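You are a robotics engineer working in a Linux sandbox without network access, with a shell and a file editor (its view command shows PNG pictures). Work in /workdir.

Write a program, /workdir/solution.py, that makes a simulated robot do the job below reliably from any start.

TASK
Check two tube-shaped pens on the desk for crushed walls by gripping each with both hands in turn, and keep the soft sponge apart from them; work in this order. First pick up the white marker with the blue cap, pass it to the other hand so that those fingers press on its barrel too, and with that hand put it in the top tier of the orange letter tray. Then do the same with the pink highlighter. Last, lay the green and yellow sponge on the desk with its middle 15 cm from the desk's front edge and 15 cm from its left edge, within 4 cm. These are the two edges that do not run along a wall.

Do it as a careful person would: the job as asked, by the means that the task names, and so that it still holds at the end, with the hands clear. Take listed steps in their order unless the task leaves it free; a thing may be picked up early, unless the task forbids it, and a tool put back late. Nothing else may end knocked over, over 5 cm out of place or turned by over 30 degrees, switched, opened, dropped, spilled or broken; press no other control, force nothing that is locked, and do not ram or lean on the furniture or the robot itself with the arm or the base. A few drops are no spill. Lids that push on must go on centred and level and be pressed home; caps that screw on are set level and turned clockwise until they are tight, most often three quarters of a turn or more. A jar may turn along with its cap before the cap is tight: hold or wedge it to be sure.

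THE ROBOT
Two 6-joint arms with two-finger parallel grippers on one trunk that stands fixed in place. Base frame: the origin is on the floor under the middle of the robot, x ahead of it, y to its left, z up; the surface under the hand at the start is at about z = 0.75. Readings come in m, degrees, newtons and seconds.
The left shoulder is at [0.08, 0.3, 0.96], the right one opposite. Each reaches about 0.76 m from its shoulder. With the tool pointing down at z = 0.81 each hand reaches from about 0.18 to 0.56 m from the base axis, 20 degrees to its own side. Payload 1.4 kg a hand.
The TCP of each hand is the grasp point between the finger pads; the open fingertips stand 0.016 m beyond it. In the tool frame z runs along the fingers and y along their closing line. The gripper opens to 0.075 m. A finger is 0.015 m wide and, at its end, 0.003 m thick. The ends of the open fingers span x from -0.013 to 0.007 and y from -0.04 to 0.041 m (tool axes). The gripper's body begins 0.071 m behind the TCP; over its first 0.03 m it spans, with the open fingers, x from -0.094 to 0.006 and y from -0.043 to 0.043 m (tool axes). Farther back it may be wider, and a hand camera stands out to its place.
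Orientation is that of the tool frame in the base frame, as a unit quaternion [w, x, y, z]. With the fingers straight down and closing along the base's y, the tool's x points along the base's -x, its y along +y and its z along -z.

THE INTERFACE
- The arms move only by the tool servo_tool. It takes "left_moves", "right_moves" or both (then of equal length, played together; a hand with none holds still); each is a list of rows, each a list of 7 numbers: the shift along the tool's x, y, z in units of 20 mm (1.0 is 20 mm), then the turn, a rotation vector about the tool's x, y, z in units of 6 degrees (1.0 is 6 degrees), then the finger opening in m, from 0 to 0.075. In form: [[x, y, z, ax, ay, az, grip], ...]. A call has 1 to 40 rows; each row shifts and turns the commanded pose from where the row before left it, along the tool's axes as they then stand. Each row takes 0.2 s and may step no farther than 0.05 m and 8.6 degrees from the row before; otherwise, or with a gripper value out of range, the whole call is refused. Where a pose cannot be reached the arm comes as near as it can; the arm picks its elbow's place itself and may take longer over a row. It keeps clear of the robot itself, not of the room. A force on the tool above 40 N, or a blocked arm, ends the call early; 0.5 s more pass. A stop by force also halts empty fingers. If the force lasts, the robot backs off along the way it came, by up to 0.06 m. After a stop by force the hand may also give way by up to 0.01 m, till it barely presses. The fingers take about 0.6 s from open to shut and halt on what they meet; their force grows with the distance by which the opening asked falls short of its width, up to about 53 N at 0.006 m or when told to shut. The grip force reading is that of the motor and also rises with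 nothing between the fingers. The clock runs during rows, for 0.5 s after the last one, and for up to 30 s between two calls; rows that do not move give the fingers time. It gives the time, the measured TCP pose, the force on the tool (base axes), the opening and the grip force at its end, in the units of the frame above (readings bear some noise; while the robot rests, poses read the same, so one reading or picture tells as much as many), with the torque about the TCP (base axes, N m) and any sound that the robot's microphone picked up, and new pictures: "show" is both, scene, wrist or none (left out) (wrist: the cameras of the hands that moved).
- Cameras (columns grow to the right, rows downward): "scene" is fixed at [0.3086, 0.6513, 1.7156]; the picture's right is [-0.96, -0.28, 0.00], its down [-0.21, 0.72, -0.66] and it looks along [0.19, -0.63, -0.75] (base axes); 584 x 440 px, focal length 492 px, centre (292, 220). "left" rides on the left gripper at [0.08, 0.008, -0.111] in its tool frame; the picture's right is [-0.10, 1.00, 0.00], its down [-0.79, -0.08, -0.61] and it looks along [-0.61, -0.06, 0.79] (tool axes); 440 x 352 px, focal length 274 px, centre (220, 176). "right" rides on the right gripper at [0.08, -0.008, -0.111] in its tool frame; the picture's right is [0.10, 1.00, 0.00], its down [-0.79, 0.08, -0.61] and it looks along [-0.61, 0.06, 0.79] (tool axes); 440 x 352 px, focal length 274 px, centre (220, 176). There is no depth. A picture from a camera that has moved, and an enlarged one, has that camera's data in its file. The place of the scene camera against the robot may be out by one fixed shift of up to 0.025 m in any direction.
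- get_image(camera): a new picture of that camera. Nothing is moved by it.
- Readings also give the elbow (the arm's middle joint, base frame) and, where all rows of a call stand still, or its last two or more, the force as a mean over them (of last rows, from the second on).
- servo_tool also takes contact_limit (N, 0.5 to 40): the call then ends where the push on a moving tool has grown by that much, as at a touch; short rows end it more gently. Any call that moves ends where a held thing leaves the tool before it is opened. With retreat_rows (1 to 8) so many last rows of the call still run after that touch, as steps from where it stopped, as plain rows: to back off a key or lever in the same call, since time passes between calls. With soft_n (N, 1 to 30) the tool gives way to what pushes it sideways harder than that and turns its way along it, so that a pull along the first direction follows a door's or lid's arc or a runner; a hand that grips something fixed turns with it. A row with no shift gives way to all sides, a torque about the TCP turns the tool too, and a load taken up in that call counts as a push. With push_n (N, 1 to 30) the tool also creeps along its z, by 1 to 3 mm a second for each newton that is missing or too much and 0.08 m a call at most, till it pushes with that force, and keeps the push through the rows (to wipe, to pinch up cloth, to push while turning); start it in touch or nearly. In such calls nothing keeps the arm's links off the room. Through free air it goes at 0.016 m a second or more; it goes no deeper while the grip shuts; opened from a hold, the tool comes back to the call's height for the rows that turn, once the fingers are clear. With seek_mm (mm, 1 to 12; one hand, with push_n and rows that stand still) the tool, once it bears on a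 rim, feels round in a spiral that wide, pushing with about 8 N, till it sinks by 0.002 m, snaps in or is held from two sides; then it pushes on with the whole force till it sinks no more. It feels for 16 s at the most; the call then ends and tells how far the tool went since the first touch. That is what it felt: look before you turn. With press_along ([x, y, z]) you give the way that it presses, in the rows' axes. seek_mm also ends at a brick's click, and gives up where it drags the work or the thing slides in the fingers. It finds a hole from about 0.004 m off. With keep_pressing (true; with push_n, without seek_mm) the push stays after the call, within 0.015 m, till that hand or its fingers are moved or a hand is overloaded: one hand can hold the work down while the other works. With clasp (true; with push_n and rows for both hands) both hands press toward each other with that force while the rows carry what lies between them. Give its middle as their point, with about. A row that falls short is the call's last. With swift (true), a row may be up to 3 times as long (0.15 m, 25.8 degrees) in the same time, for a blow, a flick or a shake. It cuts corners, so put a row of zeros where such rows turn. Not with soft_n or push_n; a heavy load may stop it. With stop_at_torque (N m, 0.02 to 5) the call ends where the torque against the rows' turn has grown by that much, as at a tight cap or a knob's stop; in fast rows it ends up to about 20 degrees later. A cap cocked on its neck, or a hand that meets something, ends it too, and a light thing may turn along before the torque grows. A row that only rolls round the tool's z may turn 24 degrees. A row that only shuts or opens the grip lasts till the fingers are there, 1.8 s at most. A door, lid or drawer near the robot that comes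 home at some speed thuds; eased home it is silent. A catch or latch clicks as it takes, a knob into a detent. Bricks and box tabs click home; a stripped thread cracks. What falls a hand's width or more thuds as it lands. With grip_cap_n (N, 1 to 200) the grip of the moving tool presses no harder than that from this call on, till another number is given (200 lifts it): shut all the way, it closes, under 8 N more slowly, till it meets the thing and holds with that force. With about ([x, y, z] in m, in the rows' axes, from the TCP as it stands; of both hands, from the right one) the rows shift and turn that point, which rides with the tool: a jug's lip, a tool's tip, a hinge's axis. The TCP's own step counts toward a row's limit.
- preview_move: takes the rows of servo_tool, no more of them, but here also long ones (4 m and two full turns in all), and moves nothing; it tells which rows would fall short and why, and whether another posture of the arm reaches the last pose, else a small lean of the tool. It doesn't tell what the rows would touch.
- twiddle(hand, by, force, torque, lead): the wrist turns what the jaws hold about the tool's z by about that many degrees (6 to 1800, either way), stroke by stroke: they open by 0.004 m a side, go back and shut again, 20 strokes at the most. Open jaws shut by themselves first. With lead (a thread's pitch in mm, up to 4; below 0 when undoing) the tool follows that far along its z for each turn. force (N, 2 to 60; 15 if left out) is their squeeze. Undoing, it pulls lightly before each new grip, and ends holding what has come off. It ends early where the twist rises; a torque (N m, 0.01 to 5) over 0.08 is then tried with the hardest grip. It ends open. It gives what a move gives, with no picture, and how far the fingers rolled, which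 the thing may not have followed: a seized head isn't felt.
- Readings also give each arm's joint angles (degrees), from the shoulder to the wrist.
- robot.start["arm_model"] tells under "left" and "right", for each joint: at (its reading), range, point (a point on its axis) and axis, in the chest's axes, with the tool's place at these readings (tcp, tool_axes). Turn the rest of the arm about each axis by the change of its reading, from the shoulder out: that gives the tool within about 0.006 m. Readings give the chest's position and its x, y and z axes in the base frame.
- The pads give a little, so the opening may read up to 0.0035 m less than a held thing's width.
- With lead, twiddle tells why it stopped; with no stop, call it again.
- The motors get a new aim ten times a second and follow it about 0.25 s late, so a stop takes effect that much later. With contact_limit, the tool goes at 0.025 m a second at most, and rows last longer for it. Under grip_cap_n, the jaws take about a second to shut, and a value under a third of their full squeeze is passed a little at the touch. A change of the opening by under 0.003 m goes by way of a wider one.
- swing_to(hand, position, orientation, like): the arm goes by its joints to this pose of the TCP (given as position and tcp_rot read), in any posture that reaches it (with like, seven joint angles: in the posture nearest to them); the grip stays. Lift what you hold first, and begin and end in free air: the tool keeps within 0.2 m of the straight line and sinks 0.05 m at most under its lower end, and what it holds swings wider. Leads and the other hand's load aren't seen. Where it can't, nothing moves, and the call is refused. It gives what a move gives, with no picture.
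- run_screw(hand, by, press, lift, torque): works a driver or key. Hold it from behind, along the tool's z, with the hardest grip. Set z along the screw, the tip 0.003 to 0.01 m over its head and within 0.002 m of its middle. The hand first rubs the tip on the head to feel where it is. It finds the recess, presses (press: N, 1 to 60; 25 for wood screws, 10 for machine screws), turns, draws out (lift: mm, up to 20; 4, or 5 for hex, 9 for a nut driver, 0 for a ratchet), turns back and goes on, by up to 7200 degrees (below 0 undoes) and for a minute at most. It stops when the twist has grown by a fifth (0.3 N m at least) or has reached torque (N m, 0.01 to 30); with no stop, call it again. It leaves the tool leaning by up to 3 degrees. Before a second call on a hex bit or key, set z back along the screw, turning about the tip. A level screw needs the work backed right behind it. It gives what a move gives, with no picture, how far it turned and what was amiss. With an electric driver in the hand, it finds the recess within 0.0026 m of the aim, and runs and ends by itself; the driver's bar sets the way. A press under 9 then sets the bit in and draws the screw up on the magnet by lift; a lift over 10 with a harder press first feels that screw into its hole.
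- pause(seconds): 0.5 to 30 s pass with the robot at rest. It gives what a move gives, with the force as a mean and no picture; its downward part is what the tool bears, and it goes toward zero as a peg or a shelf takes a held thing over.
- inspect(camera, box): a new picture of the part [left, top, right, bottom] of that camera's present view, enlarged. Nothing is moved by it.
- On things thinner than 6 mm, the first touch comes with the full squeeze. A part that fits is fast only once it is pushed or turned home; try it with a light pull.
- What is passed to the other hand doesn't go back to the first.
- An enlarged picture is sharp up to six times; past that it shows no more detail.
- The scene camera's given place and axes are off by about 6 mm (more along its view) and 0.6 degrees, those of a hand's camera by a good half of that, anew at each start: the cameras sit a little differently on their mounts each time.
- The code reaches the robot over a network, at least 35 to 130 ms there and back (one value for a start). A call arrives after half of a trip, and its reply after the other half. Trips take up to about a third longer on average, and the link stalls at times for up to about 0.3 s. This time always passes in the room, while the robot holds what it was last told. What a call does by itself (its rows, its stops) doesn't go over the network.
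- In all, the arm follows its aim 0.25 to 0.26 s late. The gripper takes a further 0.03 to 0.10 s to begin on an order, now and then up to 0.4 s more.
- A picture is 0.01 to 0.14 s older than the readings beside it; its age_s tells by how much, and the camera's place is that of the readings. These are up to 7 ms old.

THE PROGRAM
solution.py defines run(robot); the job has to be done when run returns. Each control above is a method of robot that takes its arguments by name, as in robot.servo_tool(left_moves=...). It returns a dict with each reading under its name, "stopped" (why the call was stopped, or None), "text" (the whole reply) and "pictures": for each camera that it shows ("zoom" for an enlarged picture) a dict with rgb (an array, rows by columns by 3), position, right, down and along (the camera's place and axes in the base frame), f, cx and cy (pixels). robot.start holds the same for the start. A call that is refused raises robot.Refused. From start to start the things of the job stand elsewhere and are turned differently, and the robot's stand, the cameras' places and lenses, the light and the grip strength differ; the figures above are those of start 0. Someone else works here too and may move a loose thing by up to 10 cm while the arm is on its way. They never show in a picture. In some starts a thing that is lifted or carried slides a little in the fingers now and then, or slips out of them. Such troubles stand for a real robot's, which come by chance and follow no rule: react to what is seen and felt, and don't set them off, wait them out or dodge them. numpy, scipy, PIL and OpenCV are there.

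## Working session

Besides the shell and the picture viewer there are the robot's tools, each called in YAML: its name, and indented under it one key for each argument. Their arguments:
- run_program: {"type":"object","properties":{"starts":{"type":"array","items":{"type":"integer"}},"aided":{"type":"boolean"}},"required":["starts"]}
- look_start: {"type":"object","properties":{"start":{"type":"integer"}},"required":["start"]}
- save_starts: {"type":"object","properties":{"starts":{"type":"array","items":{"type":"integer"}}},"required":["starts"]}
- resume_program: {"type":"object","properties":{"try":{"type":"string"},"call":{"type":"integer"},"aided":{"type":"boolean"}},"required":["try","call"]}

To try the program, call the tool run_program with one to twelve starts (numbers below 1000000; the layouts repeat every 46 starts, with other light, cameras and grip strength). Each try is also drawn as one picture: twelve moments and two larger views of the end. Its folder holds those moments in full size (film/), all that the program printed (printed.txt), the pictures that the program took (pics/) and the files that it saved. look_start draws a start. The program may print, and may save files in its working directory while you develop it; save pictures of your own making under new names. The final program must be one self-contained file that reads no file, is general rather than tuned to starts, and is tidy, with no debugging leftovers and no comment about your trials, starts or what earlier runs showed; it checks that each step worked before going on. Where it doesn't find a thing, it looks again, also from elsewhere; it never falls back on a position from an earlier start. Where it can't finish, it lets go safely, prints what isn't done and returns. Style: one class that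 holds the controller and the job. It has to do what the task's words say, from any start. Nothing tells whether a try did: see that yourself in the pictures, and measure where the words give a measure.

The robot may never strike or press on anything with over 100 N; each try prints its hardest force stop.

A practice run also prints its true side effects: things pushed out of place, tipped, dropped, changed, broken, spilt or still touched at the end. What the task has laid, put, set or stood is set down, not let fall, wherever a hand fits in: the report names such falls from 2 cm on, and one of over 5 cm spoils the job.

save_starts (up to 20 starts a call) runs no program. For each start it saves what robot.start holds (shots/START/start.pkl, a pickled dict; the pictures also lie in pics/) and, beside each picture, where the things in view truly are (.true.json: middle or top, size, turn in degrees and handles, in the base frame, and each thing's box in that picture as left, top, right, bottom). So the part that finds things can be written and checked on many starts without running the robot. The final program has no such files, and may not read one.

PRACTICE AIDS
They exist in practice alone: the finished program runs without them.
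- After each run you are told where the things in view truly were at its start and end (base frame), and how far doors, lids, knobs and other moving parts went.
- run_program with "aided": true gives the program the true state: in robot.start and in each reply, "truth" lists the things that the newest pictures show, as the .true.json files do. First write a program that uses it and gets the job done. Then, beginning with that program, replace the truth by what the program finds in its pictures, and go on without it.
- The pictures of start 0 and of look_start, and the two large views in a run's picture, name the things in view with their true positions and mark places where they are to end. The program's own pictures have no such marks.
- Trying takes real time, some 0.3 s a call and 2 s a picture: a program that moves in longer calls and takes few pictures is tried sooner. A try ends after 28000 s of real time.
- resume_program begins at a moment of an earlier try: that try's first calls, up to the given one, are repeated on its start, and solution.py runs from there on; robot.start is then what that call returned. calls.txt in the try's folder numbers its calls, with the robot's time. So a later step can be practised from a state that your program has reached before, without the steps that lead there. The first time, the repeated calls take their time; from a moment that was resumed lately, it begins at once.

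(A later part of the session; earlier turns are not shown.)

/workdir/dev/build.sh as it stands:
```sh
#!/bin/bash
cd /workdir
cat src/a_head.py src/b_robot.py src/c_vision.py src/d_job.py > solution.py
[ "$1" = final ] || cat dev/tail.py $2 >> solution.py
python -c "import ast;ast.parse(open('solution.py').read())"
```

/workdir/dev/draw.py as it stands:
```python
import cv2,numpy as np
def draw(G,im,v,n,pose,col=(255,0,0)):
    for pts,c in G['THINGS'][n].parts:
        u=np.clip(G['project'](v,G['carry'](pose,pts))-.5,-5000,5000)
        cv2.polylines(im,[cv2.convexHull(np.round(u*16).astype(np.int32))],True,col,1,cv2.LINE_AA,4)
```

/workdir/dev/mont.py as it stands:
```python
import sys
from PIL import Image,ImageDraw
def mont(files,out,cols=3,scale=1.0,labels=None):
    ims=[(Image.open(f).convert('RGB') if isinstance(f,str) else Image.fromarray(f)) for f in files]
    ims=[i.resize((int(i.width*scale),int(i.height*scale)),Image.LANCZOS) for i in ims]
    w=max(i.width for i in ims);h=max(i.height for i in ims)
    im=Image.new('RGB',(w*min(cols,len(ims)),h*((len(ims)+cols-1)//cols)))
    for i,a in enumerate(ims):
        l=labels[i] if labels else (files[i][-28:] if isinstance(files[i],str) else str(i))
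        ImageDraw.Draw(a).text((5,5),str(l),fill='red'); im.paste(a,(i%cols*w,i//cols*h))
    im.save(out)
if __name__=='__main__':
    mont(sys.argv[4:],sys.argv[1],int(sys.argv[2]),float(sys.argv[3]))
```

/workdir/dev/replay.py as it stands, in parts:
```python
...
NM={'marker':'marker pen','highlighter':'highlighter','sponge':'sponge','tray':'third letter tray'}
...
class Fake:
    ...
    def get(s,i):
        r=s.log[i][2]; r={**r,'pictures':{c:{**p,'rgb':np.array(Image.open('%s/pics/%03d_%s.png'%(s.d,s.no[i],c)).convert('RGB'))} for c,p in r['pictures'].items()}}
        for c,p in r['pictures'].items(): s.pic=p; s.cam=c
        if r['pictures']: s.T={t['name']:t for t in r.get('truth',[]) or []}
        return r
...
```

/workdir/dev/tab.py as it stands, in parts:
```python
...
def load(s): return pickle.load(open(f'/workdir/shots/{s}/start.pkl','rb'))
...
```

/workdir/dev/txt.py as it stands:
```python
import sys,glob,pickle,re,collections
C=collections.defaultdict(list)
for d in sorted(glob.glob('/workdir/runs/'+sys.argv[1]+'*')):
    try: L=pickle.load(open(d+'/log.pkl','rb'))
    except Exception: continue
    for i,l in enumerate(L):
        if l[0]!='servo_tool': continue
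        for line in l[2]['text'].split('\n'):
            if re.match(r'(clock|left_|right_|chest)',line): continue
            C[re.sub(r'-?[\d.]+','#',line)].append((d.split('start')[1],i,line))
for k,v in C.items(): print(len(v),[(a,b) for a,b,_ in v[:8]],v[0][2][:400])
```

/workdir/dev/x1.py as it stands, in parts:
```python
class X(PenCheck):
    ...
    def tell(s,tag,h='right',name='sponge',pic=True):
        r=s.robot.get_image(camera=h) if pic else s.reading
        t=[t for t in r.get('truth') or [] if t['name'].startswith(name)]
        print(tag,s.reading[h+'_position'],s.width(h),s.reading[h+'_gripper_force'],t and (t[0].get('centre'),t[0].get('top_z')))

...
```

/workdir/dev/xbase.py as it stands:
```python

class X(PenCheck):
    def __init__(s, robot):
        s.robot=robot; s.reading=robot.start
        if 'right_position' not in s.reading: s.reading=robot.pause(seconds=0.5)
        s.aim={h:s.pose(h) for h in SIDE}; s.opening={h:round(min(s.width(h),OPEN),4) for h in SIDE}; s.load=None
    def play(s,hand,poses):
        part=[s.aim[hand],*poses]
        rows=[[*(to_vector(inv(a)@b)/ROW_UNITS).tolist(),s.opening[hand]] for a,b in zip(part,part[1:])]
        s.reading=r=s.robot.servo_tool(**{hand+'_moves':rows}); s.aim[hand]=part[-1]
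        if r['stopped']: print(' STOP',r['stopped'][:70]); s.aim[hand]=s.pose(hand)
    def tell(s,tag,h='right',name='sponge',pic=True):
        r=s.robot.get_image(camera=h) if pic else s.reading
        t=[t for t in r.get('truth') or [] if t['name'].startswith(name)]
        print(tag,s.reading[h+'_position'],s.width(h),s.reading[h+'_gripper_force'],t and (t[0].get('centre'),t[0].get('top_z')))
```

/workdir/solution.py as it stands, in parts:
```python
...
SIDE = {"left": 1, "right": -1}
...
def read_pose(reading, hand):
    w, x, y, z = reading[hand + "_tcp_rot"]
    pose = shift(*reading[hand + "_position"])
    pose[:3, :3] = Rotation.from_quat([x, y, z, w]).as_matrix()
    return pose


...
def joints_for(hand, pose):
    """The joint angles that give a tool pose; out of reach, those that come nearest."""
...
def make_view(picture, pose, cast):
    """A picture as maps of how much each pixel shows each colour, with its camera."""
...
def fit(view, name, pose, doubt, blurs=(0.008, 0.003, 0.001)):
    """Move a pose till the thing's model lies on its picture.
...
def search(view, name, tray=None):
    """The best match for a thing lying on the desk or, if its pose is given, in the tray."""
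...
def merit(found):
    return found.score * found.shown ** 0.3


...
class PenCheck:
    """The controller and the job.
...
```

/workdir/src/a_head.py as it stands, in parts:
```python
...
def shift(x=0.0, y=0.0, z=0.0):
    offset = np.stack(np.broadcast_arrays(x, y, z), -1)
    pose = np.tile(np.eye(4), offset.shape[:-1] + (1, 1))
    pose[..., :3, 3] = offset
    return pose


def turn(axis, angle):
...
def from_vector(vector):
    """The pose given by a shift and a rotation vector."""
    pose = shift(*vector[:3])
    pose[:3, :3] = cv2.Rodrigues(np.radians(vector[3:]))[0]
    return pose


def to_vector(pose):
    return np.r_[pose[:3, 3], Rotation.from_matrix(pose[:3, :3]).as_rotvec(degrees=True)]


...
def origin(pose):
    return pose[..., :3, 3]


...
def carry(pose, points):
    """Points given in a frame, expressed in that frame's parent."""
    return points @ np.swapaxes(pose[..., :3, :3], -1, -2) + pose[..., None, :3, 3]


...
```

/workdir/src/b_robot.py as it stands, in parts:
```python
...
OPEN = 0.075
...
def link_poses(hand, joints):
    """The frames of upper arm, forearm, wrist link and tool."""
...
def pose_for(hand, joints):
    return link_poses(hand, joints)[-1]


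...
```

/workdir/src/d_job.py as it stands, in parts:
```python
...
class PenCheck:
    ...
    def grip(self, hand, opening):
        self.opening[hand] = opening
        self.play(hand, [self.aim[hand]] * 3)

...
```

```bash
cd /workdir && dev/build.sh dev; python dev/txt.py 020 | cut -c1-420; cat > dev/t17.py <<'E'
"""collect calibration observations from run 020"""
import sys; sys.path.insert(0,'/workdir/dev')
from replay import *
OBS=[]
for d in sorted(glob.glob('/workdir/runs/020*')):
    G={}; exec(open(d+'/solution.py').read().split('# ======== development')[0],G); globals().update(G)
    R=Fake(d); job=PenCheck(R); last=None; q0={}; ims=[]
    for i,(n,k,r) in enumerate(R.log):
        if 'clock' in r:
            for h in SIDE:
                q=joints_for(h,read_pose(r,h))
                if h in q0 and norm(q-q0[h][0])>2: q0[h]=(q,np.sign(q-q0[h][0]))
                q0.setdefault(h,(q,0*q))
            last=r
        if n=='get_image' and k['camera'] in SIDE:
            h=k['camera']; r=R.get(i); T=read_pose(last,h); view=make_view(r['pictures'][h],T@job.mount[h],job.cast[h])
            for name in('sponge','marker','highlighter'):
                t=R.T.get(NM[name])
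                if not t: continue
                f=search(view,name)
                if merit(f)<.5: continue
                f2=fit(view,name,f.pose,(.05,.05,.05,10*(name=='sponge'),10,15))
                if f2.pose is None: continue
                OBS.append(dict(run=d.split('start')[1],i=i,h=h,name=name,T=T,q=joints_for(h,T),qr=last[h+'_joint angles'],dirn=q0[h][1],mount=job.mount[h],p1=f.pose,p2=f2.pose,s1=f.score,s2=f2.score,v=f2.shown,true=np.array(t['centre']),yaw=t.get('yaw'),corners=t.get('corners')))
    print(d,len(OBS))
pickle.dump(OBS,open('/workdir/dev/obs.pkl','wb'))
E
python dev/t17.py
```

```text
195 [('18', 1), ('18', 2), ('18', 9), ('18', 10), ('18', 12), ('18', 13), ('18', 15), ('18', 16)] left joints allow a turn about the tool's z of: [130.0, -130.0]
193 [('18', 3), ('18', 4), ('18', 54), ('18', 55), ('18', 57), ('18', 58), ('18', 60), ('18', 61)] right joints allow a turn about the tool's z of: [130.0, -130.0]
1 [('24', 12)] left hand out of reach, approached as far as the arm can: row 9 (row 9: the arm would meet the robot's body; short by 0.004 m and 4.0 degrees)
/workdir/runs/020_start18 64
/workdir/runs/020_start21 131
/workdir/runs/020_start22 182
/workdir/runs/020_start24 251
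/workdir/runs/020_start3 316
/workdir/runs/020_start8 380
```

```bash
cd /workdir && cat > dev/t18.py <<'E'
import pickle,numpy as np
from scipy.optimize import least_squares
exec(open('/workdir/src/a_head.py').read()+open('/workdir/src/b_robot.py').read())
np.set_printoptions(precision=1,suppress=True,linewidth=200)
O=pickle.load(open('/workdir/dev/obs.pkl','rb'))
def prep(S):
    q=np.array([o['q'] for o in S]); T=np.array([o['T'] for o in S]); top=np.array([[0,0,.014*(o['name']=='sponge')] for o in S])
    cam=T@S[0]['mount']; p=np.array([carry(inv(c)@o['p2'],t[None])[0] for c,o,t in zip(cam,S,top)]); true=np.array([o['true'] for o in S])+top
    return q,p,true,np.array([o['dirn'] for o in S])
if __name__=='__main__':
  for run in sorted({o['run'] for o in O}):
    for h in SIDE:
        S=[o for o in O if o['run']==run and o['h']==h and o['s2']>.75 and o['v']>.8]
        q,p,true,dn=prep(S)
        def res(x,w=.2):
            x=np.r_[x,np.zeros(18-len(x))]
            c=pose_for(h,q+x[:6])@from_vector(x[6:12]*[.001,.001,.001,1,1,1])@S[0]['mount']
            e=carry(inv(c),true[:,None])[:,0]; r=norm(e,axis=1); rp=norm(p,axis=1)
            return 1e3*np.c_[(e/r[:,None]-p/rp[:,None])*r[:,None],w*(r-rp)]
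        f=least_squares(lambda x:res(x).ravel(),np.zeros(6),loss='soft_l1',f_scale=3)
        f2=least_squares(lambda x:np.r_[res(x).ravel(),x[6:]*.3],np.zeros(12),loss='soft_l1',f_scale=3)
        rms=lambda x:np.sqrt((res(x)[:,:3]**2).sum(1).mean())
        print(run,h[0],len(S),'raw %.1f max %.0f'%(rms(np.zeros(6)),norm(res(np.zeros(6))[:,:3],axis=1).max()),'fit %.1f'%rms(f.x),f.x,'range %.1f~%.1f'%(res(f.x,1)[:,3].mean(),res(f.x,1)[:,3].std()),'| +mount %.1f'%rms(f2.x),f2.x)
E
python dev/t18.py
```

```text
18 l 32 raw 2.2 max 4 fit 1.7 [ 0.2  0.   0.5 -0.7  0.2  0. ] range 4.6~17.0 | +mount 1.5 [ 0.2 -0.3  0.8 -0.9  0.2 -0.6 -1.2 -0.9  4.6 -0.3 -0.1  0.7]
18 r 20 raw 11.5 max 16 fit 3.9 [ 0.5 -0.2  0.8 -2.6  1.1  1.7] range 1.8~9.6 | +mount 3.3 [ 0.5  0.3  0.5 -2.6  0.9  2.2 -0.3  1.1 -2.7  0.9 -0.3 -0.8]
21 l 31 raw 21.3 max 39 fit 3.6 [-2.   0.2 -0.7 -2.3 -2.3 -1.3] range -4.6~10.8 | +mount 2.8 [-2.1  0.7 -1.5 -1.5 -2.2 -1.   0.5  0.6 -2.3 -0.4 -0.1 -0.5]
21 r 20 raw 25.8 max 39 fit 5.1 [-2.4 -0.7  1.6  2.  -0.8 -2.3] range 18.5~9.2 | +mount 3.8 [-2.4 -2.4  2.6  1.4 -0.6 -0.  -4.4  1.7 17.3  0.4  0.4 -1.3]
22 l 19 raw 59.9 max 118 fit 15.3 [ 2.2  5.6 -3.6  4.9 -1.5  2.6] range -36.3~67.7 | +mount 14.9 [ 2.6  3.5 -1.6  4.2 -0.9  6.9 -4.3  7.1  4.   3.1  2.3 -5. ]
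22 r 18 raw 13.1 max 19 fit 3.7 [ 1.5  0.8 -0.8 -1.4  1.4  1.6] range -4.5~13.0 | +mount 2.7 [ 1.4  0.8 -0.2 -2.1  1.2 -0.1 -0.3 -1.3 -3.8 -0.5 -0.3  1. ]
24 l 25 raw 15.1 max 23 fit 4.9 [ 0.7  1.1 -1.5  2.6  1.4  4.2] range 9.8~9.7 | +mount 4.0 [ 0.5  1.  -2.4  3.4  1.4  5.5 -0.7  2.3 10.9  1.4  0.2 -1.8]
24 r 24 raw 3.4 max 5 fit 2.1 [-0.  -0.7  1.3 -1.3 -0.2  0.2] range -5.3~12.1 | +mount 1.4 [ 0.1 -0.3  1.  -1.5 -0.1  1.2  2.8  1.  -4.1  0.1 -0.5 -0.8]
3 l 28 raw 17.2 max 29 fit 2.6 [ 1.4  0.5 -0.2  1.8  1.2  2.2] range -2.0~16.9 | +mount 2.4 [ 1.4  0.3  0.1  1.5  1.   2.2  0.  -0.4  2.9  0.2 -0.2  0.3]
3 r 21 raw 11.2 max 19 fit 3.1 [-0.6 -0.4  1.6  0.2  0.  -3.6] range 2.7~10.8 | +mount 2.3 [-0.6 -1.1  2.   0.1  0.1 -2.3  0.3  1.1  5.9  0.4 -0.1 -0.9]
8 l 26 raw 5.0 max 10 fit 2.1 [ 0.7  0.4 -0.5  0.9  0.7 -0.8] range -5.0~14.1 | +mount 1.2 [ 0.7  0.2 -0.1  0.7  0.6 -1.4  1.  -0.6 -0.8  0.2  0.1  0.5]
8 r 22 raw 22.3 max 35 fit 6.4 [-1.6  1.2 -0.4  2.5  0.2 -5. ] range 7.2~9.4 | +mount 4.2 [-1.7 -1.   1.7  1.3  0.4 -3.8 -2.   1.4 10.6  0.7  1.4 -1.1]
```

```bash
cd /workdir && cat > dev/t19.py <<'E'
from t18 import *
def grav(h,q):
    # gravity torque proxy per joint
    def U(q):
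        u,f,w,t=link_poses(h,q); return .9*carry(u,np.array([[0,0,.13]]))[:,0,2]+.9*carry(f,np.array([[0,0,.12]]))[:,0,2]+.5*carry(w,np.array([[-.03,0,.05]]))[:,0,2]+.9*carry(t,np.array([[-.03,0,-.1]]))[:,0,2]
    return np.array([(U(q+d)-U(q-d))/2*57.3*9.81 for d in np.eye(6)]).T
for run in sorted({o['run'] for o in O}):
    for h in SIDE:
        S=[o for o in O if o['run']==run and o['h']==h and o['s2']>.75 and o['v']>.8]
        q,p,true,dn=prep(S); g=grav(h,q); qq=(q-[0,27,93,60,90,0]*np.array([1,1,1,1,0,1]))/57.3
        def res(x,F,w=.1):
            c=pose_for(h,q+x[:6]+x[6:12]*F)@S[0]['mount']
            e=carry(inv(c),true[:,None])[:,0]; r=norm(e,axis=1); rp=norm(p,axis=1)
            return 1e3*np.c_[(e/r[:,None]-p/rp[:,None])*r[:,None],w*(r-rp)]
        line='%2s %s'%(run,h[0])
        for nm,F in(('none',0*q),('lin',qq),('dir',dn),('grav',g),('gsign',np.tanh(g*5))):
            f=least_squares(lambda x:np.r_[res(x,F).ravel(),.3*x[6:]],np.zeros(12),loss='soft_l1',f_scale=3)
            e=norm(res(f.x,F)[:,:3],axis=1); line+=' %s %.1f'%(nm,np.sqrt((e**2).mean()))
            if nm=='lin': keep=f.x
            if run=='22' and h=='left' and nm in('none','lin'): print(e.round(),[o['name'][0] for o in S] if nm=='none' else '')
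        print(line,keep)
E
cd dev && python t19.py
```

```text
18 l none 1.7 lin 1.5 dir 1.3 grav 1.5 gsign 1.6 [ 0.4  0.2  0.7 -0.8  0.1  0.   0.3  0.4  0.5  0.6  0.6  0.1]
18 r none 3.9 lin 1.5 dir 3.2 grav 1.5 gsign 3.3 [ 0.4 -2.1  3.1 -3.7  1.4  2.6  0.7  1.4 -0.3 -0.4 -0.1  0.5]
21 l none 3.6 lin 2.5 dir 3.0 grav 2.5 gsign 2.7 [-1.5 -1.6  2.3 -4.4 -2.3 -0.5  0.5  0.9 -0.   0.3 -0.1 -0.4]
21 r none 5.0 lin 1.7 dir 4.1 grav 2.3 gsign 3.4 [-1.5  3.8 -3.5  4.6 -0.5 -2.  -1.  -1.2  1.4  2.   1.4  0.2]
[11.  3.  3. 26.  8. 11. 15.  9. 30. 13.  3.  2.  6.  6.  6.  1.  3.  4. 44.] ['s', 's', 's', 'm', 's', 's', 'm', 's', 'm', 's', 's', 'h', 's', 's', 's', 's', 'h', 's', 'm']
[ 5.  1.  3. 23.  4.  5. 20.  4. 28.  7.  3.  1.  1.  5.  4.  1.  5.  5. 43.] 
22 l none 15.2 lin 14.2 dir 13.2 grav 15.0 gsign 15.1 [ 1.8  8.3 -6.   6.6 -2.2  3.4 -0.1  1.9  3.8  4.6  2.6 -0.7]
22 r none 3.7 lin 1.6 dir 3.3 grav 1.3 gsign 2.7 [ 0.6 -1.1  1.7 -2.8  1.2  1.   1.3  2.3  0.8  0.5  0.  -0.3]
24 l none 4.9 lin 2.1 dir 4.4 grav 2.1 gsign 2.6 [ 1.   0.8 -0.5 -0.2  1.8  4.9 -0.4 -2.5 -0.1  2.3  1.8  0.2]
24 r none 2.0 lin 1.4 dir 1.8 grav 1.5 gsign 1.9 [-0.8 -1.2  2.2 -2.1 -0.2  0.1  0.9  0.5 -0.   0.1  0.3 -0.4]
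 3 l none 2.6 lin 1.7 dir 1.9 grav 1.6 gsign 2.0 [ 1.4  1.3 -1.1  2.1  1.   2.2  0.2 -0.   0.3  0.1  0.7  0.1]
 3 r none 3.1 lin 1.5 dir 2.5 grav 1.7 gsign 2.6 [-0.2  1.2 -1.   1.8  0.1 -2.7 -0.7 -1.4 -0.6 -0.7  0.3 -0.3]
 8 l none 2.1 lin 1.8 dir 1.7 grav 1.9 gsign 2.0 [ 0.3  0.1 -0.6  0.8  0.8 -1.2 -0.5 -1.6 -1.8 -1.9 -0.5  0.3]
 8 r none 6.4 lin 1.9 dir 4.5 grav 2.1 gsign 4.6 [-0.2  3.2 -3.   3.7  1.1 -4.4 -1.6 -2.  -0.2 -0.4  1.   0. ]
```

```bash
cd /workdir/dev && cat > t20.py <<'E'
from t18 import *
def grav(h,q):
    def U(q):
        u,f,w,t=link_poses(h,q); return .9*carry(u,np.array([[0,0,.13]]))[:,0,2]+.9*carry(f,np.array([[0,0,.12]]))[:,0,2]+.5*carry(w,np.array([[-.03,0,.05]]))[:,0,2]+.9*carry(t,np.array([[-.03,0,-.1]]))[:,0,2]
    return np.array([(U(q+d)-U(q-d))/2*57.3*9.81 for d in np.eye(6)]).T
if __name__=='__main__':
  print(O[0]['q'],O[0]['qr'])
  for run in sorted({o['run'] for o in O}):
    for h in SIDE:
        S=[o for o in O if o['run']==run and o['h']==h and o['s2']>.75 and o['v']>.8 and not(run=='22' and h=='left' and o['name']=='marker')]
        q,p,true,dn=prep(S); g=grav(h,q); q0=np.array([0,27,93,60,0,0]); qq=(q-q0)/57.3; g0=grav(h,q0[None]*1.)
        def res(x,F,w=.1):
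            c=pose_for(h,q+x[:6]+x[6:12]*F)@S[0]['mount']@from_vector(np.r_[0,0,0,x[12:]])
            e=carry(inv(c),true[:,None])[:,0]; r=norm(e,axis=1); rp=norm(p,axis=1)
            return 1e3*np.c_[(e/r[:,None]-p/rp[:,None])*r[:,None],w*(r-rp)]
        line='%2s %s'%(run,h[0])
        for nm,F in(('lin',qq),('grav',g-g0)):
            f=least_squares(lambda x:np.r_[res(x,F).ravel(),.3*x[6:12],3*x[12:]],np.zeros(15),loss='soft_l1',f_scale=3)
            e=norm(res(f.x,F)[:,:3],axis=1); line+=' %s %.1f %s'%(nm,np.sqrt((e**2).mean()),f.x[6:12].round(2))
        print(line,f.x[:6],'at start',to_vector(inv(pose_for(h,q0))@pose_for(h,q0+f.x[:6]))*[1e3,1e3,1e3,1,1,1])
E
python t20.py
```

```text
[-12.1  25.5  97.8  33.2  50.5 -35.5] [12.1, 25.7, 0.0, 111.5, 19.5, 39.5, 35.5]
18 l lin 1.4 [-0.  -0.2 -0.1  0.2  0.5  0. ] grav 1.4 [ 0.   0.  -0.1  0.4  1.   2.3] [ 0.2  0.4  0.3 -0.7  0.1 -0.3] at start [-0.1  0.3  3.7  0.1  0.  -0.5]
18 r lin 1.2 [ 0.1  0.1 -1.4 -1.4 -0.4  0.1] grav 1.1 [ 0.  -0.3 -0.2 -0.1 -1.   0.4] [ 0.9 -1.8  2.7 -4.   1.4  3.1] at start [-3.3  2.9  1.9  1.3 -3.1  2.2]
21 l lin 1.7 [ 0.3 -0.1 -0.9 -0.3 -0.1 -0.4] grav 1.8 [-0.  -0.2 -0.2 -0.1 -1.1  0.2] [-2.  -1.1  0.8 -3.3 -2.2 -1. ] at start [-11.1  -5.6  -1.1  -2.1  -3.6   0.9]
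21 r lin 1.6 [-1.5 -2.1  0.5  1.4  1.3  0. ] grav 2.2 [ 0.   0.3 -0.3  1.5  4.2  0.2] [-2.1  1.5  0.1  2.4 -0.4 -1.3] at start [ 14.1 -10.9   5.4  -0.5   3.9   0.8]
22 l lin 1.8 [-1.  -2.5  0.2  0.7  1.4 -0.1] grav 1.9 [ 0.   0.2 -0.3 -0.3  2.5 -1.2] [ 1.9  3.5 -3.1  5.3 -2.5  2.2] at start [11.1 18.9  3.8 -2.3  5.8  0.5]
22 r lin 1.3 [ 0.6  1.2 -0.1  0.1  0.1 -0.1] grav 1.1 [-0.  -0.3 -0.4  0.  -1.2 -3. ] [ 1.4 -1.1  1.6 -3.2  1.2  0.3] at start [-5.7  4.7  1.4  1.2 -2.7 -1.1]
24 l lin 1.6 [-0.1 -1.4  0.9  2.7  1.9  0.4] grav 1.8 [ 0.   0.4  0.5  0.1  3.1 -1. ] [ 0.8  1.1 -1.3  1.9  1.4  5. ] at start [1.9 4.  0.  1.5 1.6 4.2]
24 r lin 1.1 [ 1.1  1.5  0.8  0.7  0.4 -0.3] grav 1.2 [-0.  -0.2  0.1 -0.9 -1.2 -1.1] [ 0.1 -1.3  1.5 -2.  -0.2  0.5] at start [-1.4  1.2 -0.6 -0.2 -1.7  0.4]
 3 l lin 1.5 [-0.1 -0.2  0.3  0.2  0.8 -0.2] grav 1.5 [ 0.   0.  -0.1 -0.6  1.5  1.4] [ 1.3  1.2 -0.7  1.1  0.9  1.8] at start [2.8 5.7 3.2 0.9 1.5 0.5]
 3 r lin 1.5 [-0.4 -1.1 -0.3 -0.6  0.3 -0.3] grav 1.5 [ 0.   0.1  0.  -0.4  0.8 -1. ] [-0.5  0.5 -0.2  1.5  0.1 -3.2] at start [ 6.2 -5.6  0.7  0.1  1.8 -2.6]
 8 l lin 1.1 [ 0.2 -0.2 -0.2 -0.1  0.1 -0.1] grav 1.1 [-0.  -0.  -0.  -0.   0.   0.4] [ 0.7  0.1 -0.1  0.6  0.6 -1.1] at start [ 2.2  0.9 -0.3  0.6  0.6 -1.8]
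 8 r lin 1.5 [-0.9 -1.   0.5 -0.1  0.8  0. ] grav 1.8 [0.  0.2 0.  0.  2.9 0. ] [-1.2  1.8 -1.1  2.7  1.2 -4.6] at start [  8.7 -13.3   3.4   1.    3.5  -3.4]
```

```bash
cd /workdir/dev && cat > t21.py <<'E'
from t20 import *
for run in sorted({o['run'] for o in O}):
    for h in SIDE:
        S=[o for o in O if o['run']==run and o['h']==h and o['s2']>.75 and o['v']>.8 and not(run=='22' and h=='left' and o['name']=='marker')]
        q,p,true,dn=prep(S); g=grav(h,q); q0=np.array([0,27,79.5,73.5,0,0]); g0=grav(h,q0[None]*1.)
        def tool(x,q,g,dn): return shift(*x[6:9]*1e-3)@pose_for(h,q+x[:6]+x[12]*(g-g0)+x[13]*dn)
        def res(x,w=.1):
            c=tool(x,q,g,dn)@S[0]['mount']@from_vector(np.r_[0,0,0,x[9:12]])
            e=carry(inv(c),true[:,None])[:,0]; r=norm(e,axis=1); rp=norm(p,axis=1)
            return 1e3*np.c_[(e/r[:,None]-p/rp[:,None])*r[:,None],w*(r-rp)]
        f=least_squares(lambda x:np.r_[res(x).ravel(),.05*x[6:9],3*x[9:12],5*x[12:]],np.zeros(14),loss='soft_l1',f_scale=3)
        e=norm(res(f.x)[:,:3],axis=1); x=f.x
        print('%2s %s %.1f'%(run,h[0],np.sqrt((e**2).mean())),x[:6],'base',x[6:9].round(),'cam',x[9:12],'g %.2f b %.2f'%(x[12],x[13]),'at start',((tool(x,q0,g0[0],0)-pose_for(h,q0))[:3,3]*1e3).round())
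E
python t21.py
```

```text
18 l 1.2 [ 0.8  0.2  1.  -1.2  0.2  0.3] base [-3. -5.  4.] cam [-0.1 -0.1  0.3] g -0.05 b -0.06 at start [[0. 0. 0. 0.]]
18 r 0.8 [ 1.1 -0.7  1.9 -4.   1.4  2.9] base [-3. -4.  3.] cam [ 0.  -0.1 -0.3] g -0.16 b -0.09 at start [[0. 0. 0. 0.]]
21 l 1.3 [-0.2 -0.6  0.2 -3.4 -2.3  0.6] base [-15.  -7.  -3.] cam [0.  0.1 0.4] g -0.13 b -0.08 at start [[0. 0. 0. 0.]]
21 r 1.2 [-0.5  1.   0.1  5.1 -0.6 -0.4] base [23.  2. -1.] cam [-0.3  0.   0. ] g -0.06 b -0.05 at start [[0. 0. 0. 0.]]
22 l 0.9 [ 1.6  3.9 -1.3  6.9 -2.5  1.5] base [ 17. -16.   9.] cam [-0.1 -0.1 -0. ] g -0.01 b -0.13 at start [[0. 0. 0. 0.]]
22 r 0.8 [-0.4 -0.7  1.1 -3.6  1.  -1.3] base [-12.   6.   0.] cam [-0.1  0.  -0. ] g -0.15 b -0.09 at start [[0. 0. 0. 0.]]
24 l 1.5 [ 0.5 -0.8 -0.8  3.8  1.5  4.4] base [ 12.  -1. -10.] cam [-0.  -0.1 -0.2] g 0.00 b -0.06 at start [[0. 0. 0. 0.]]
24 r 0.9 [-1.  -0.7  0.8 -1.8 -0.2  0.1] base [-13.  -0.  -5.] cam [ 0.1  0.3 -0. ] g -0.01 b -0.10 at start [[0. 0. 0. 0.]]
 3 l 1.2 [1.4 1.4 0.  1.7 1.1 2.1] base [ 5. -5.  8.] cam [-0.2 -0.1 -0.2] g 0.03 b -0.09 at start [[0. 0. 0. 0.]]
 3 r 1.0 [-0.6 -1.4  1.1  2.7 -0.  -3.2] base [ 9.  5. -7.] cam [-0.   0.2 -0.2] g -0.05 b -0.15 at start [[0. 0. 0. 0.]]
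 8 l 1.1 [ 0.5  0.4 -0.2  0.7  0.6 -1.2] base [1. 1. 1.] cam [ 0.2 -0.3 -0.1] g 0.00 b -0.04 at start [[0. 0. 0. 0.]]
 8 r 1.2 [-0.7  1.1  0.6  3.7  0.9 -3.8] base [16.  6.  5.] cam [ 0.2 -0.  -0.1] g 0.05 b -0.03 at start [[0. 0. 0. 0.]]
```

```bash
cd /workdir/dev && cat > t21.py <<'E'
from t20 import *
import sys
X=[]
for run in sorted({o['run'] for o in O}):
    for h in SIDE:
        S=[o for o in O if o['run']==run and o['h']==h and o['s2']>.75 and o['v']>.8 and not(run=='22' and h=='left' and o['name']=='marker')]
        q,p,true,dn=prep(S); q0=np.array([0,26.5,79.5,73.7,0,0])
        def tool(x,q,dn): return shift(*x[6:9]*1e-3+origin(pose_for(h,q0)-pose_for(h,q0+x[:6])))@pose_for(h,q+x[:6]-.08*dn)
        def res(x,w=.1):
            c=tool(x,q,dn)@S[0]['mount']@from_vector(np.r_[0,0,0,x[9:12]])
            e=carry(inv(c),true[:,None])[:,0]; r=norm(e,axis=1); rp=norm(p,axis=1)
            return 1e3*np.c_[(e/r[:,None]-p/rp[:,None])*r[:,None],w*(r-rp)]
        line='%2s %s'%(run,h[0])
        for w in(.05,10):
            f=least_squares(lambda x:np.r_[res(x).ravel(),w*x[6:9],3*x[9:12]],np.zeros(12),loss='soft_l1',f_scale=3)
            e=norm(res(f.x)[:,:3],axis=1); x=f.x
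            line+=' | %.1f %s %s'%(np.sqrt((e**2).mean()),x[:6],x[6:9].round())
        print(line)
E
python t21.py
```

```text
18 l | 1.2 [ 0.9  0.9  0.7 -1.4  0.3  0.4] [-4.  1. -0.] | 1.4 [ 0.5  0.9  0.6 -1.2  0.3 -0.2] [-0.  0.  0.]
18 r | 1.1 [ 1.2  0.6  0.8 -3.9  1.3  2.9] [ 6. -1. -2.] | 1.5 [ 0.2 -0.6  1.1 -3.7  1.4  2.7] [ 0. -0. -0.]
21 l | 1.5 [ 0.   0.9 -0.7 -3.7 -2.2  0.7] [-1.  1.  0.] | 1.5 [-0.1  0.9 -0.7 -3.5 -2.2  0.4] [0. 0. 0.]
21 r | 1.2 [-0.3  1.7 -0.5  5.4 -0.6 -0.3] [ 1. -0. -0.] | 1.2 [-0.5  1.6 -0.6  5.5 -0.5 -0.3] [ 0. -0. -0.]
22 l | 1.0 [ 1.7  4.3 -1.6  7.  -2.5  1.6] [-10.   1.  -0.] | 1.4 [ 0.   4.  -1.7  7.3 -2.5  0.4] [-0. -0. -0.]
22 r | 1.0 [-0.3  0.3  0.3 -3.6  0.9 -1.2] [-0. -1. -1.] | 1.2 [-0.   0.   0.1 -3.2  1.  -0.6] [ 0. -0. -0.]
24 l | 1.5 [ 0.4 -0.8 -1.   4.   1.5  4.3] [1. 1. 0.] | 1.6 [ 0.4 -1.2  0.1  3.1  1.4  4.1] [ 0.  0. -0.]
24 r | 0.9 [-1.  -0.6  0.8 -1.8 -0.3  0. ] [-9. -6. -4.] | 1.2 [-0.1  0.6  0.7 -1.7 -0.1  0.6] [-0. -0.  0.]
 3 l | 1.3 [1.4 0.9 0.2 1.9 1.1 2.1] [-4.  1.  1.] | 1.4 [0.8 0.7 0.3 2.  1.2 1.3] [-0.  0.  0.]
 3 r | 1.1 [-0.4 -0.6  0.9  2.3 -0.  -3. ] [-5. -2. -1.] | 1.5 [ 0.1  0.5  0.5  2.6 -0.  -1.8] [-0. -0.  0.]
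 8 l | 1.2 [ 0.4  0.4 -0.1  0.6  0.6 -1.3] [-1.  1.  0.] | 1.2 [ 0.3  0.4 -0.2  0.7  0.6 -1.5] [-0.  0.  0.]
 8 r | 1.3 [-0.8  0.4  0.9  3.9  1.  -3.9] [-5. -3.  0.] | 1.5 [-0.1  1.1  0.7  4.   1.  -2.9] [-0. -0.  0.]
```

```bash
cd /workdir/dev && cat > t22.py <<'E'
from t20 import *
import glob
q0=np.array([0,26.5,79.5,73.7,0,0]); PR=np.array([.4,1.5,1,4,1.5,2])
def tool(h,x,q): return shift(*origin(pose_for(h,q0)-pose_for(h,q0+x[:6])))@pose_for(h,q+x[:6])
W={h:[] for h in SIDE}
for d in glob.glob('/workdir/runs/01[56]*'):
    L=pickle.load(open(d+'/log.pkl','rb'))
    for n,k,r in L:
        if n=='servo_tool' and 'left_moves' in k and len(k['left_moves'])==3 and norm(k['left_moves'][0][:6])<1e-6:
            W['left'].append(joints_for('left',read_pose(r,'left')))
            if k['left_moves'][0][6]==0: W['right'].append(joints_for('right',read_pose(r,'right')))
out={}
for run in sorted({o['run'] for o in O}):
    for h in SIDE:
        S=[o for o in O if o['run']==run and o['h']==h and o['s2']>.75 and o['v']>.8 and not(run=='22' and h=='left' and o['name']=='marker')]
        q,p,true,dn=prep(S); M=S[0]['mount']
        def res(x):
            c=tool(h,x,q)@M@from_vector(np.r_[0,0,0,x[6:]]); e=carry(inv(c),true[:,None])[:,0]; r=norm(e,axis=1)[:,None]
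            return np.r_[(1e3*(e/r-p/norm(p,axis=1)[:,None])*r).ravel(),3*x[6:],x[:6]/PR]
        ref=least_squares(res,np.zeros(9),loss='soft_l1',f_scale=3).x; w=np.array(W[h])
        S=[o for o in O if o['run']==run and o['h']==h and o['name']=='sponge']
        for key in('p1','p2'):
          q,p,true,dn=prep([{**o,'p2':o[key]} for o in S])
          for N in(0,3,4,5,6,8):
            for first in range(0,len(S),2):
                pick=[first]
                while len(pick)<N: pick.append(cdist(q,q[pick]).min(1).argmax())
                def places(x):
                    c=tool(h,x,q[pick])@M; eye=origin(c); ray=carry(c,p[pick][:,None])[:,0]-eye
                    return (eye+ray*(.78-eye[:,2:])/ray[:,2:])[:,:2]
                f=least_squares(lambda x:np.r_[(places(x)-places(x).mean(0)).ravel()/.0015,x/PR],np.zeros(6)); x=f.x*(N>0)
                e=norm(origin(tool(h,x,w)-tool(h,ref,w)),axis=1)*1e3
                out.setdefault((key,N),[]).append((e.mean(),e.max(),norm(places(x).mean(0)-true[0,:2])*1e3,norm(places(x)-places(x).mean(0),axis=1).max()*1e3,abs(x-ref[:6]).max()))
for k,v in out.items(): v=np.array(v); print(k,'mean',v.mean(0),'p95',np.percentile(v,95,axis=0),'max',v.max(0))
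E
python t22.py
```

```text
('p1', 0) mean [12.6 17.1 17.7  0.   3.2] p95 [47.  55.4 51.9  0.   7.5] max [ 47.   55.4 110.4   0.    7.5]
('p1', 3) mean [4.7 6.5 4.1 1.3 1.8] p95 [11.2 15.1  9.4  2.7  3.9] max [20.9 27.3 10.5  3.8  4.8]
('p1', 4) mean [4.7 6.6 3.7 1.8 1.9] p95 [ 9.8 13.3  7.   3.4  3.7] max [19.4 25.4 11.5  4.5  4.6]
('p1', 5) mean [4.6 6.5 3.5 2.3 1.8] p95 [ 9.1 11.3  6.6  3.9  3.7] max [16.8 22.6 10.   4.7  4.7]
('p1', 6) mean [4.5 6.1 3.3 2.7 1.7] p95 [10.1 12.3  5.7  4.7  3.2] max [13.9 17.8  9.1  5.1  4.4]
('p1', 8) mean [4.2 5.8 3.2 3.1 1.5] p95 [ 9.1 11.5  5.7  5.2  3. ] max [10.6 13.7  6.9  5.6  3.9]
('p2', 0) mean [12.6 17.1 19.5  0.   3.2] p95 [47.  55.4 65.5  0.   7.5] max [ 47.   55.4 133.5   0.    7.5]
('p2', 3) mean [3.6 5.  3.2 0.9 1.5] p95 [ 8.7 11.   6.3  1.7  3.2] max [11.3 13.8  7.9  2.2  4.1]
('p2', 4) mean [3.2 4.6 2.7 1.3 1.5] p95 [7.5 9.6 4.9 2.1 3.3] max [ 8.4 10.6  6.4  2.4  4.4]
('p2', 5) mean [3.1 4.4 2.6 1.6 1.4] p95 [7.  9.1 4.4 2.5 3.1] max [ 8.4 10.7  4.7  3.5  4.1]
('p2', 6) mean [3.1 4.4 2.6 1.8 1.4] p95 [7.  8.5 4.1 2.7 2.5] max [ 7.9 10.   4.9  3.5  3.8]
('p2', 8) mean [2.9 4.2 2.6 2.1 1.4] p95 [7.1 8.7 3.9 2.8 2.5] max [7.3 9.4 4.2 3.1 3.5]
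```

```bash
cd /workdir/dev && python - <<'E'
s=open('t22.py').read()
a=s.index("        for key in('p1','p2'):")
s=s[:a]+'''        q=np.array([o['q'] for o in S])
        for key,PT in(('c',[[0,0,.014]]),('ends',[[-.045,0,.014],[.045,0,.014]]),('far',[[-.09,0,.014],[.09,0,.014]]),('4',[[a*.045,b*.03,.014] for a in(-1,1) for b in(-1,1)])):
          PT=np.array(PT); h0=S[0]['p2'][:3,0]
          p=np.array([carry(inv(o['T']@M)@o['p2']@turn('z',0 if o['p2'][:3,0]@h0>0 else 180),PT) for o in S])
          for N in(4,5,6):
            for first in range(0,len(S),2):
                pick=[first]
                while len(pick)<N: pick.append(cdist(q,q[pick]).min(1).argmax())
                def places(x):
                    c=tool(h,x,q[pick])@M; eye=origin(c)[:,None]; ray=carry(c,p[pick])-eye
                    return (eye+ray*(.78-eye[...,2:])/ray[...,2:])[...,:2]
                f=least_squares(lambda x:np.r_[(places(x)-places(x).mean(0)).ravel()/.0015/len(PT)**.5,x/PR],np.zeros(6)); x=f.x*(N>0)
                e=norm(origin(tool(h,x,w)-tool(h,ref,w)),axis=1)*1e3
                out.setdefault((key,N),[]).append((e.mean(),e.max(),norm(places(x).mean((0,1))-S[0]['true'][:2])*1e3,norm(places(x)-places(x).mean(0),axis=-1).max()*1e3,abs(x-ref[:6]).max()))
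'''+s[s.index('for k,v in out'):]
open('t23.py','w').write(s)
E
python t23.py
```

```text
('c', 4) mean [3.2 4.6 2.7 1.3 1.5] p95 [7.5 9.6 4.9 2.1 3.3] max [ 8.4 10.6  6.4  2.4  4.4]
('c', 5) mean [3.1 4.4 2.6 1.6 1.4] p95 [7.  9.1 4.4 2.5 3.1] max [ 8.4 10.7  4.7  3.5  4.1]
('c', 6) mean [3.1 4.4 2.6 1.8 1.4] p95 [7.  8.5 4.1 2.7 2.5] max [ 7.9 10.   4.9  3.5  3.8]
('ends', 4) mean [3.3 4.8 3.  2.6 1.4] p95 [ 8.2 10.4  5.6  3.7  2.9] max [ 9.9 12.6  7.8  4.2  4.1]
('ends', 5) mean [3.2 4.8 3.1 2.8 1.4] p95 [ 8.5 10.9  6.1  4.   2.8] max [ 9.8 12.6  7.   4.6  4. ]
('ends', 6) mean [3.1 4.6 3.  3.1 1.4] p95 [ 8.  10.2  5.8  4.4  2.5] max [10.2 13.   6.3  5.2  3.3]
('far', 4) mean [4.3 6.2 3.8 3.8 1.6] p95 [ 8.5 12.6  7.2  6.2  2.9] max [12.2 15.4  9.3  7.6  3.6]
('far', 5) mean [4.2 6.2 3.8 4.4 1.6] p95 [10.4 13.4  8.3  6.6  2.9] max [13.  16.7  9.3  7.1  3.5]
('far', 6) mean [4.1 6.  3.6 4.8 1.5] p95 [10.1 12.8  7.6  6.8  2.7] max [13.2 16.8  7.8  8.   3.5]
('4', 4) mean [3.1 4.6 3.  3.8 1.3] p95 [7.3 8.8 6.3 5.3 2.8] max [ 8.7 10.3  9.4  5.7  4.1]
('4', 5) mean [3.1 4.6 3.2 4.  1.3] p95 [7.4 9.5 6.4 5.4 2.4] max [ 7.9 10.2  8.5  5.6  3.8]
('4', 6) mean [3.  4.5 3.1 4.3 1.3] p95 [7.2 8.9 6.1 5.5 2.2] max [ 7.9 10.   7.1  6.3  2.8]
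```

```bash
cd /workdir && python dev/replay.py 017_start21 100 175 -m | cut -c1-120 | grep -v touch_down | head -75
```

```text
100   fit scene tray s0.92 v0.97 d [ 0 -2  0  0  0  0] err [-1 14  0] 2
100 PRINT Trouble in passing the highlighter into the top tier: no way to set the highlighter down
100 put_in_tray highlighter
101   fit scene tray s0.92 v0.97 d [-2 22  0  0  0  0] err [-2 14  0] 1
101 set_down tray
102 set_down.travel l n3 [ 679  188 1040] lag [-3 -2 -1] F[-7  2 -2] w14.6/52  cpu 1.6
103   track zoom high s0.72 v0.85 d [-26  41   0   0   0   4] err [-31  28 -26] 1
104   fit scene tray s0.92 v0.97 d [0 0 0 0 0 0] err [-2 14  0] 2
104 PRINT Trouble in passing the highlighter into the top tier: no way to set the highlighter down
104 lay_within_reach left put
104 set_down desk
105 set_down.travel l n26 [ 294 -153  848] lag [-388 -342 -193] F[0 0 2] w14.6/52  
106 set_down.settle l n5 [ 292 -151  819] lag [  0   1 -24] F[0 0 2] w14.6/53  
113 set_down.grip l n3 [ 294 -158  764] lag [ 6 -7 14] F[0 1 4] w34.6/0  
114 rise.settle l n5 [ 293 -157  782] lag [ 5 -7 32] F[-1  0 -2] w34.6/0  
115 set_down.settle l n7 [ 292 -151  841] lag [-2 11 49] F[ 2  0 -3] w34.6/0  
116 stand_aside.travel l n40 [ 162  530 1081] lag [-130  685  230] F[-2 -1 -2] w34.6/0  
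117 stand_aside.travel l n2 [ 146  529 1083] lag [-14  -1   4] F[2 1 2] w34.6/0  
118   search scene high s0.89 v0.93 at [ 290 -215  758] -64 err [-17  -4   0] -1
119   search zoom high s0.86 v0.99 at [ 290 -215  758] -63 err [-17  -3   0] 0
119 pick highlighter left put
120 pick.travel l n40 [ 306 -115  852] lag [ 163 -642 -229] F[-3  7  2] w74.5/0  
121 pick.travel l n3 [ 256 -146  834] lag [-49 -27 -17] F[0 3 1] w74.5/0  
122   fit left high s0.87 v0.92 d [ -9  24 -14   0   3   0] err [  1  16 -14] -1
122   search left high s0.57 v0.69 at [ 298 -181  758] -64 err [-8 30  0] -1
123 pick.settle l n6 [ 285 -149  781] lag [ 28  -1 -53] F[-2  4  2] w40.5/0  
124   fit left high s0.58 v0.75 d [44  2 -7  0  3  0] err [ 22 -23 -21] -1
124   search left high s0.36 v0.38 at [ 328 -225  758] 116 err [ 22 -14   0] 179
125 rise.settle l n2 [ 285 -147  786] lag [-3  5  6] F[ 1  0 -3] w40.5/0  
126 pick.travel l n9 [ 296 -172  818] lag [  8 -20  20] F[-2  3  1] w75.1/0  
127   fit left high s0.93 v0.97 d [-34   0   7   0   1   0] err [  7   8 -14] -1
127   search left high s0.74 v0.75 at [ 307 -188  758] -64 err [ 1 24  0] -1
128 pick.settle l n5 [ 292 -159  780] lag [ -6  12 -35] F[-2  3  3] w40.0/0  
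129   fit left high s0.81 v0.90 d [26  1 -7  0  1  0] err [ 20 -16 -21] 0
130 rise.settle l n3 [ 292 -157  786] lag [-2  0 11] F[ 3 -6 -4] w40.0/0  
131 pick.travel l n4 [ 292 -159  803] lag [-4  2  5] F[ 1 -1 -3] w75.1/0  
132   fit left high s0.89 v0.96 d [-16  -2   4   0   0   0] err [ 11  -2 -17] 0
132   search left high s0.66 v0.75 at [ 306 -188  758] -64 err [ 0 23  0] -1
133 pick.settle l n5 [ 295 -169  779] lag [  0  -5 -36] F[-3  6  2] w40.0/0  
134   fit left high s0.79 v0.89 d [12  0 -2  0  1  0] err [ 16 -13 -19] -1
135 pick.settle l n11 [ 301 -185  759] lag [  6 -12 -17] F[-3  9  7] w40.0/0  
136   fit left high s0.61 v0.94 d [-18   2   0   0  12   0] err [ 10   4 -19] -1
136   search left high s0.00 v0.56 at [ 381 -340  758] -64 err [  75 -129    0] -1
137 rise.settle l n6 [ 302 -182  789] lag [ 1  1 49] F[ 0  1 -3] w40.0/0  
138 pick.travel l n6 [ 286 -142  811] lag [-18  46  11] F[ 3 -8 -3] w75.1/0  
139   fit left high s0.90 v0.96 d [ 4 -1  2  0  1  0] err [ 10   0 -18] -1
139   search left high s0.63 v0.74 at [ 306 -185  758] -64 err [-1 27  0] -1
140 pick.settle l n5 [ 294 -166  778] lag [  9 -22 -39] F[-3  8  3] w40.0/0  
141   fit left high s0.79 v0.89 d [20 -1 -3  0  0  0] err [ 18 -18 -21] 0
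142 rise.settle l n3 [ 294 -165  790] lag [-2  6 13] F[ 1  0 -3] w40.0/0  
143 pick.travel l n4 [ 292 -161  805] lag [-3  9  6] F[ 1  0 -2] w75.1/0  
144   fit left high s0.90 v0.97 d [-20  -1   5   0   1   0] err [  9   0 -16] -1
144   search left high s0.67 v0.76 at [ 306 -189  758] -64 err [-1 23  0] -1
145 pick.settle l n5 [ 295 -168  782] lag [  1  -2 -33] F[-2  4  2] w40.0/0  
146   fit left high s0.82 v0.91 d [13  1 -3  0  1  0] err [ 15 -12 -19] 0
147 pick.settle l n12 [ 302 -186  759] lag [  7 -15 -18] F[-3  7  8] w40.0/0  
148   fit left high s0.63 v0.95 d [-20   3   1   0  12   0] err [  8   8 -18] 0
148   search left high s0.00 v0.00
149 rise.settle l n6 [ 301 -183  789] lag [ 1 -1 49] F[ 1  1 -3] w40.0/0  
150 pick.travel l n7 [ 284 -140  813] lag [-19  48  12] F[ 1 -4 -2] w75.1/0  
151   fit left high s0.90 v0.96 d [ 5 -2  1  0  2  0] err [  9   3 -18] -1
151   search left high s0.63 v0.73 at [ 305 -184  758] -64 err [-2 28  0] -1
152 pick.settle l n5 [ 293 -164  778] lag [  9 -24 -40] F[-2  5  2] w40.0/0  
153   fit left high s0.78 v0.89 d [25  0 -4  0  0  0] err [ 20 -20 -22] -1
154 rise.settle l n2 [ 292 -162  787] lag [-2  6 10] F[ 1 -1 -2] w40.0/0  
155 pick.travel l n4 [ 293 -164  803] lag [-1  3  5] F[ 0  1 -3] w75.1/0  
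156   fit left high s0.90 v0.96 d [-24  -1   7   0   1   0] err [  8   1 -15] -1
156   search left high s0.67 v0.76 at [ 306 -189  758] -64 err [ 0 22  0] -1
157 pick.settle l n4 [ 294 -164  780] lag [ -2   4 -35] F[0 3 2] w40.0/0  
158   fit left high s0.82 v0.91 d [15  2 -4  0  1  0] err [ 17 -12 -19] -1
158 PRINT Trouble in passing the highlighter into the top tier: the hand didn't get down on the highlighter
159 stand_aside.travel l n40 [ 231  527 1065] lag [-62 691 291] F[ 0  0 -4] w40.0/0  
160 stand_aside.travel l n6 [ 144  530 1080] lag [-85   2  13] F[ 0  0 -1] w40.0/0  
161   search scene high s0.88 v0.92 at [ 290 -215  758] -64 err [-17  -4   0] -1
162   search zoom high s0.86 v0.99 at [ 290 -215  758] -63 err [-17  -3   0] 0
```

```bash
cd /workdir && cat dev/xbase.py > dev/x1.py; cat >> dev/x1.py <<'E'
def _run(robot):
    print(robot.start['stopped'],robot.start['right_width'])
    s=X(robot); h='right'
    s.grip(h,.053); s.tell('grip',pic=False)
    s.line(h,shift(z=.03)@s.aim[h],.005); s.tell('up')
    s.line(h,shift(z=-.033)@s.aim[h],.005); s.tell('down',pic=False)
    for w in(.053,.053,.053,.05,.047,.044,.04,.035):
        s.grip(h,OPEN); s.grip(h,w); s.tell('grip %s'%w,pic=False)
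        s.line(h,shift(z=.03)@s.aim[h],.005); s.line(h,shift(z=-.03)@s.aim[h],.005)
        s.grip(h,OPEN)
        s.line(h,shift(z=.05)@s.aim[h],.005); s.tell('up')
        s.line(h,shift(z=-.05)@s.aim[h],.005)
E
dev/build.sh dev dev/x1.py
```

```text
(no output)
```

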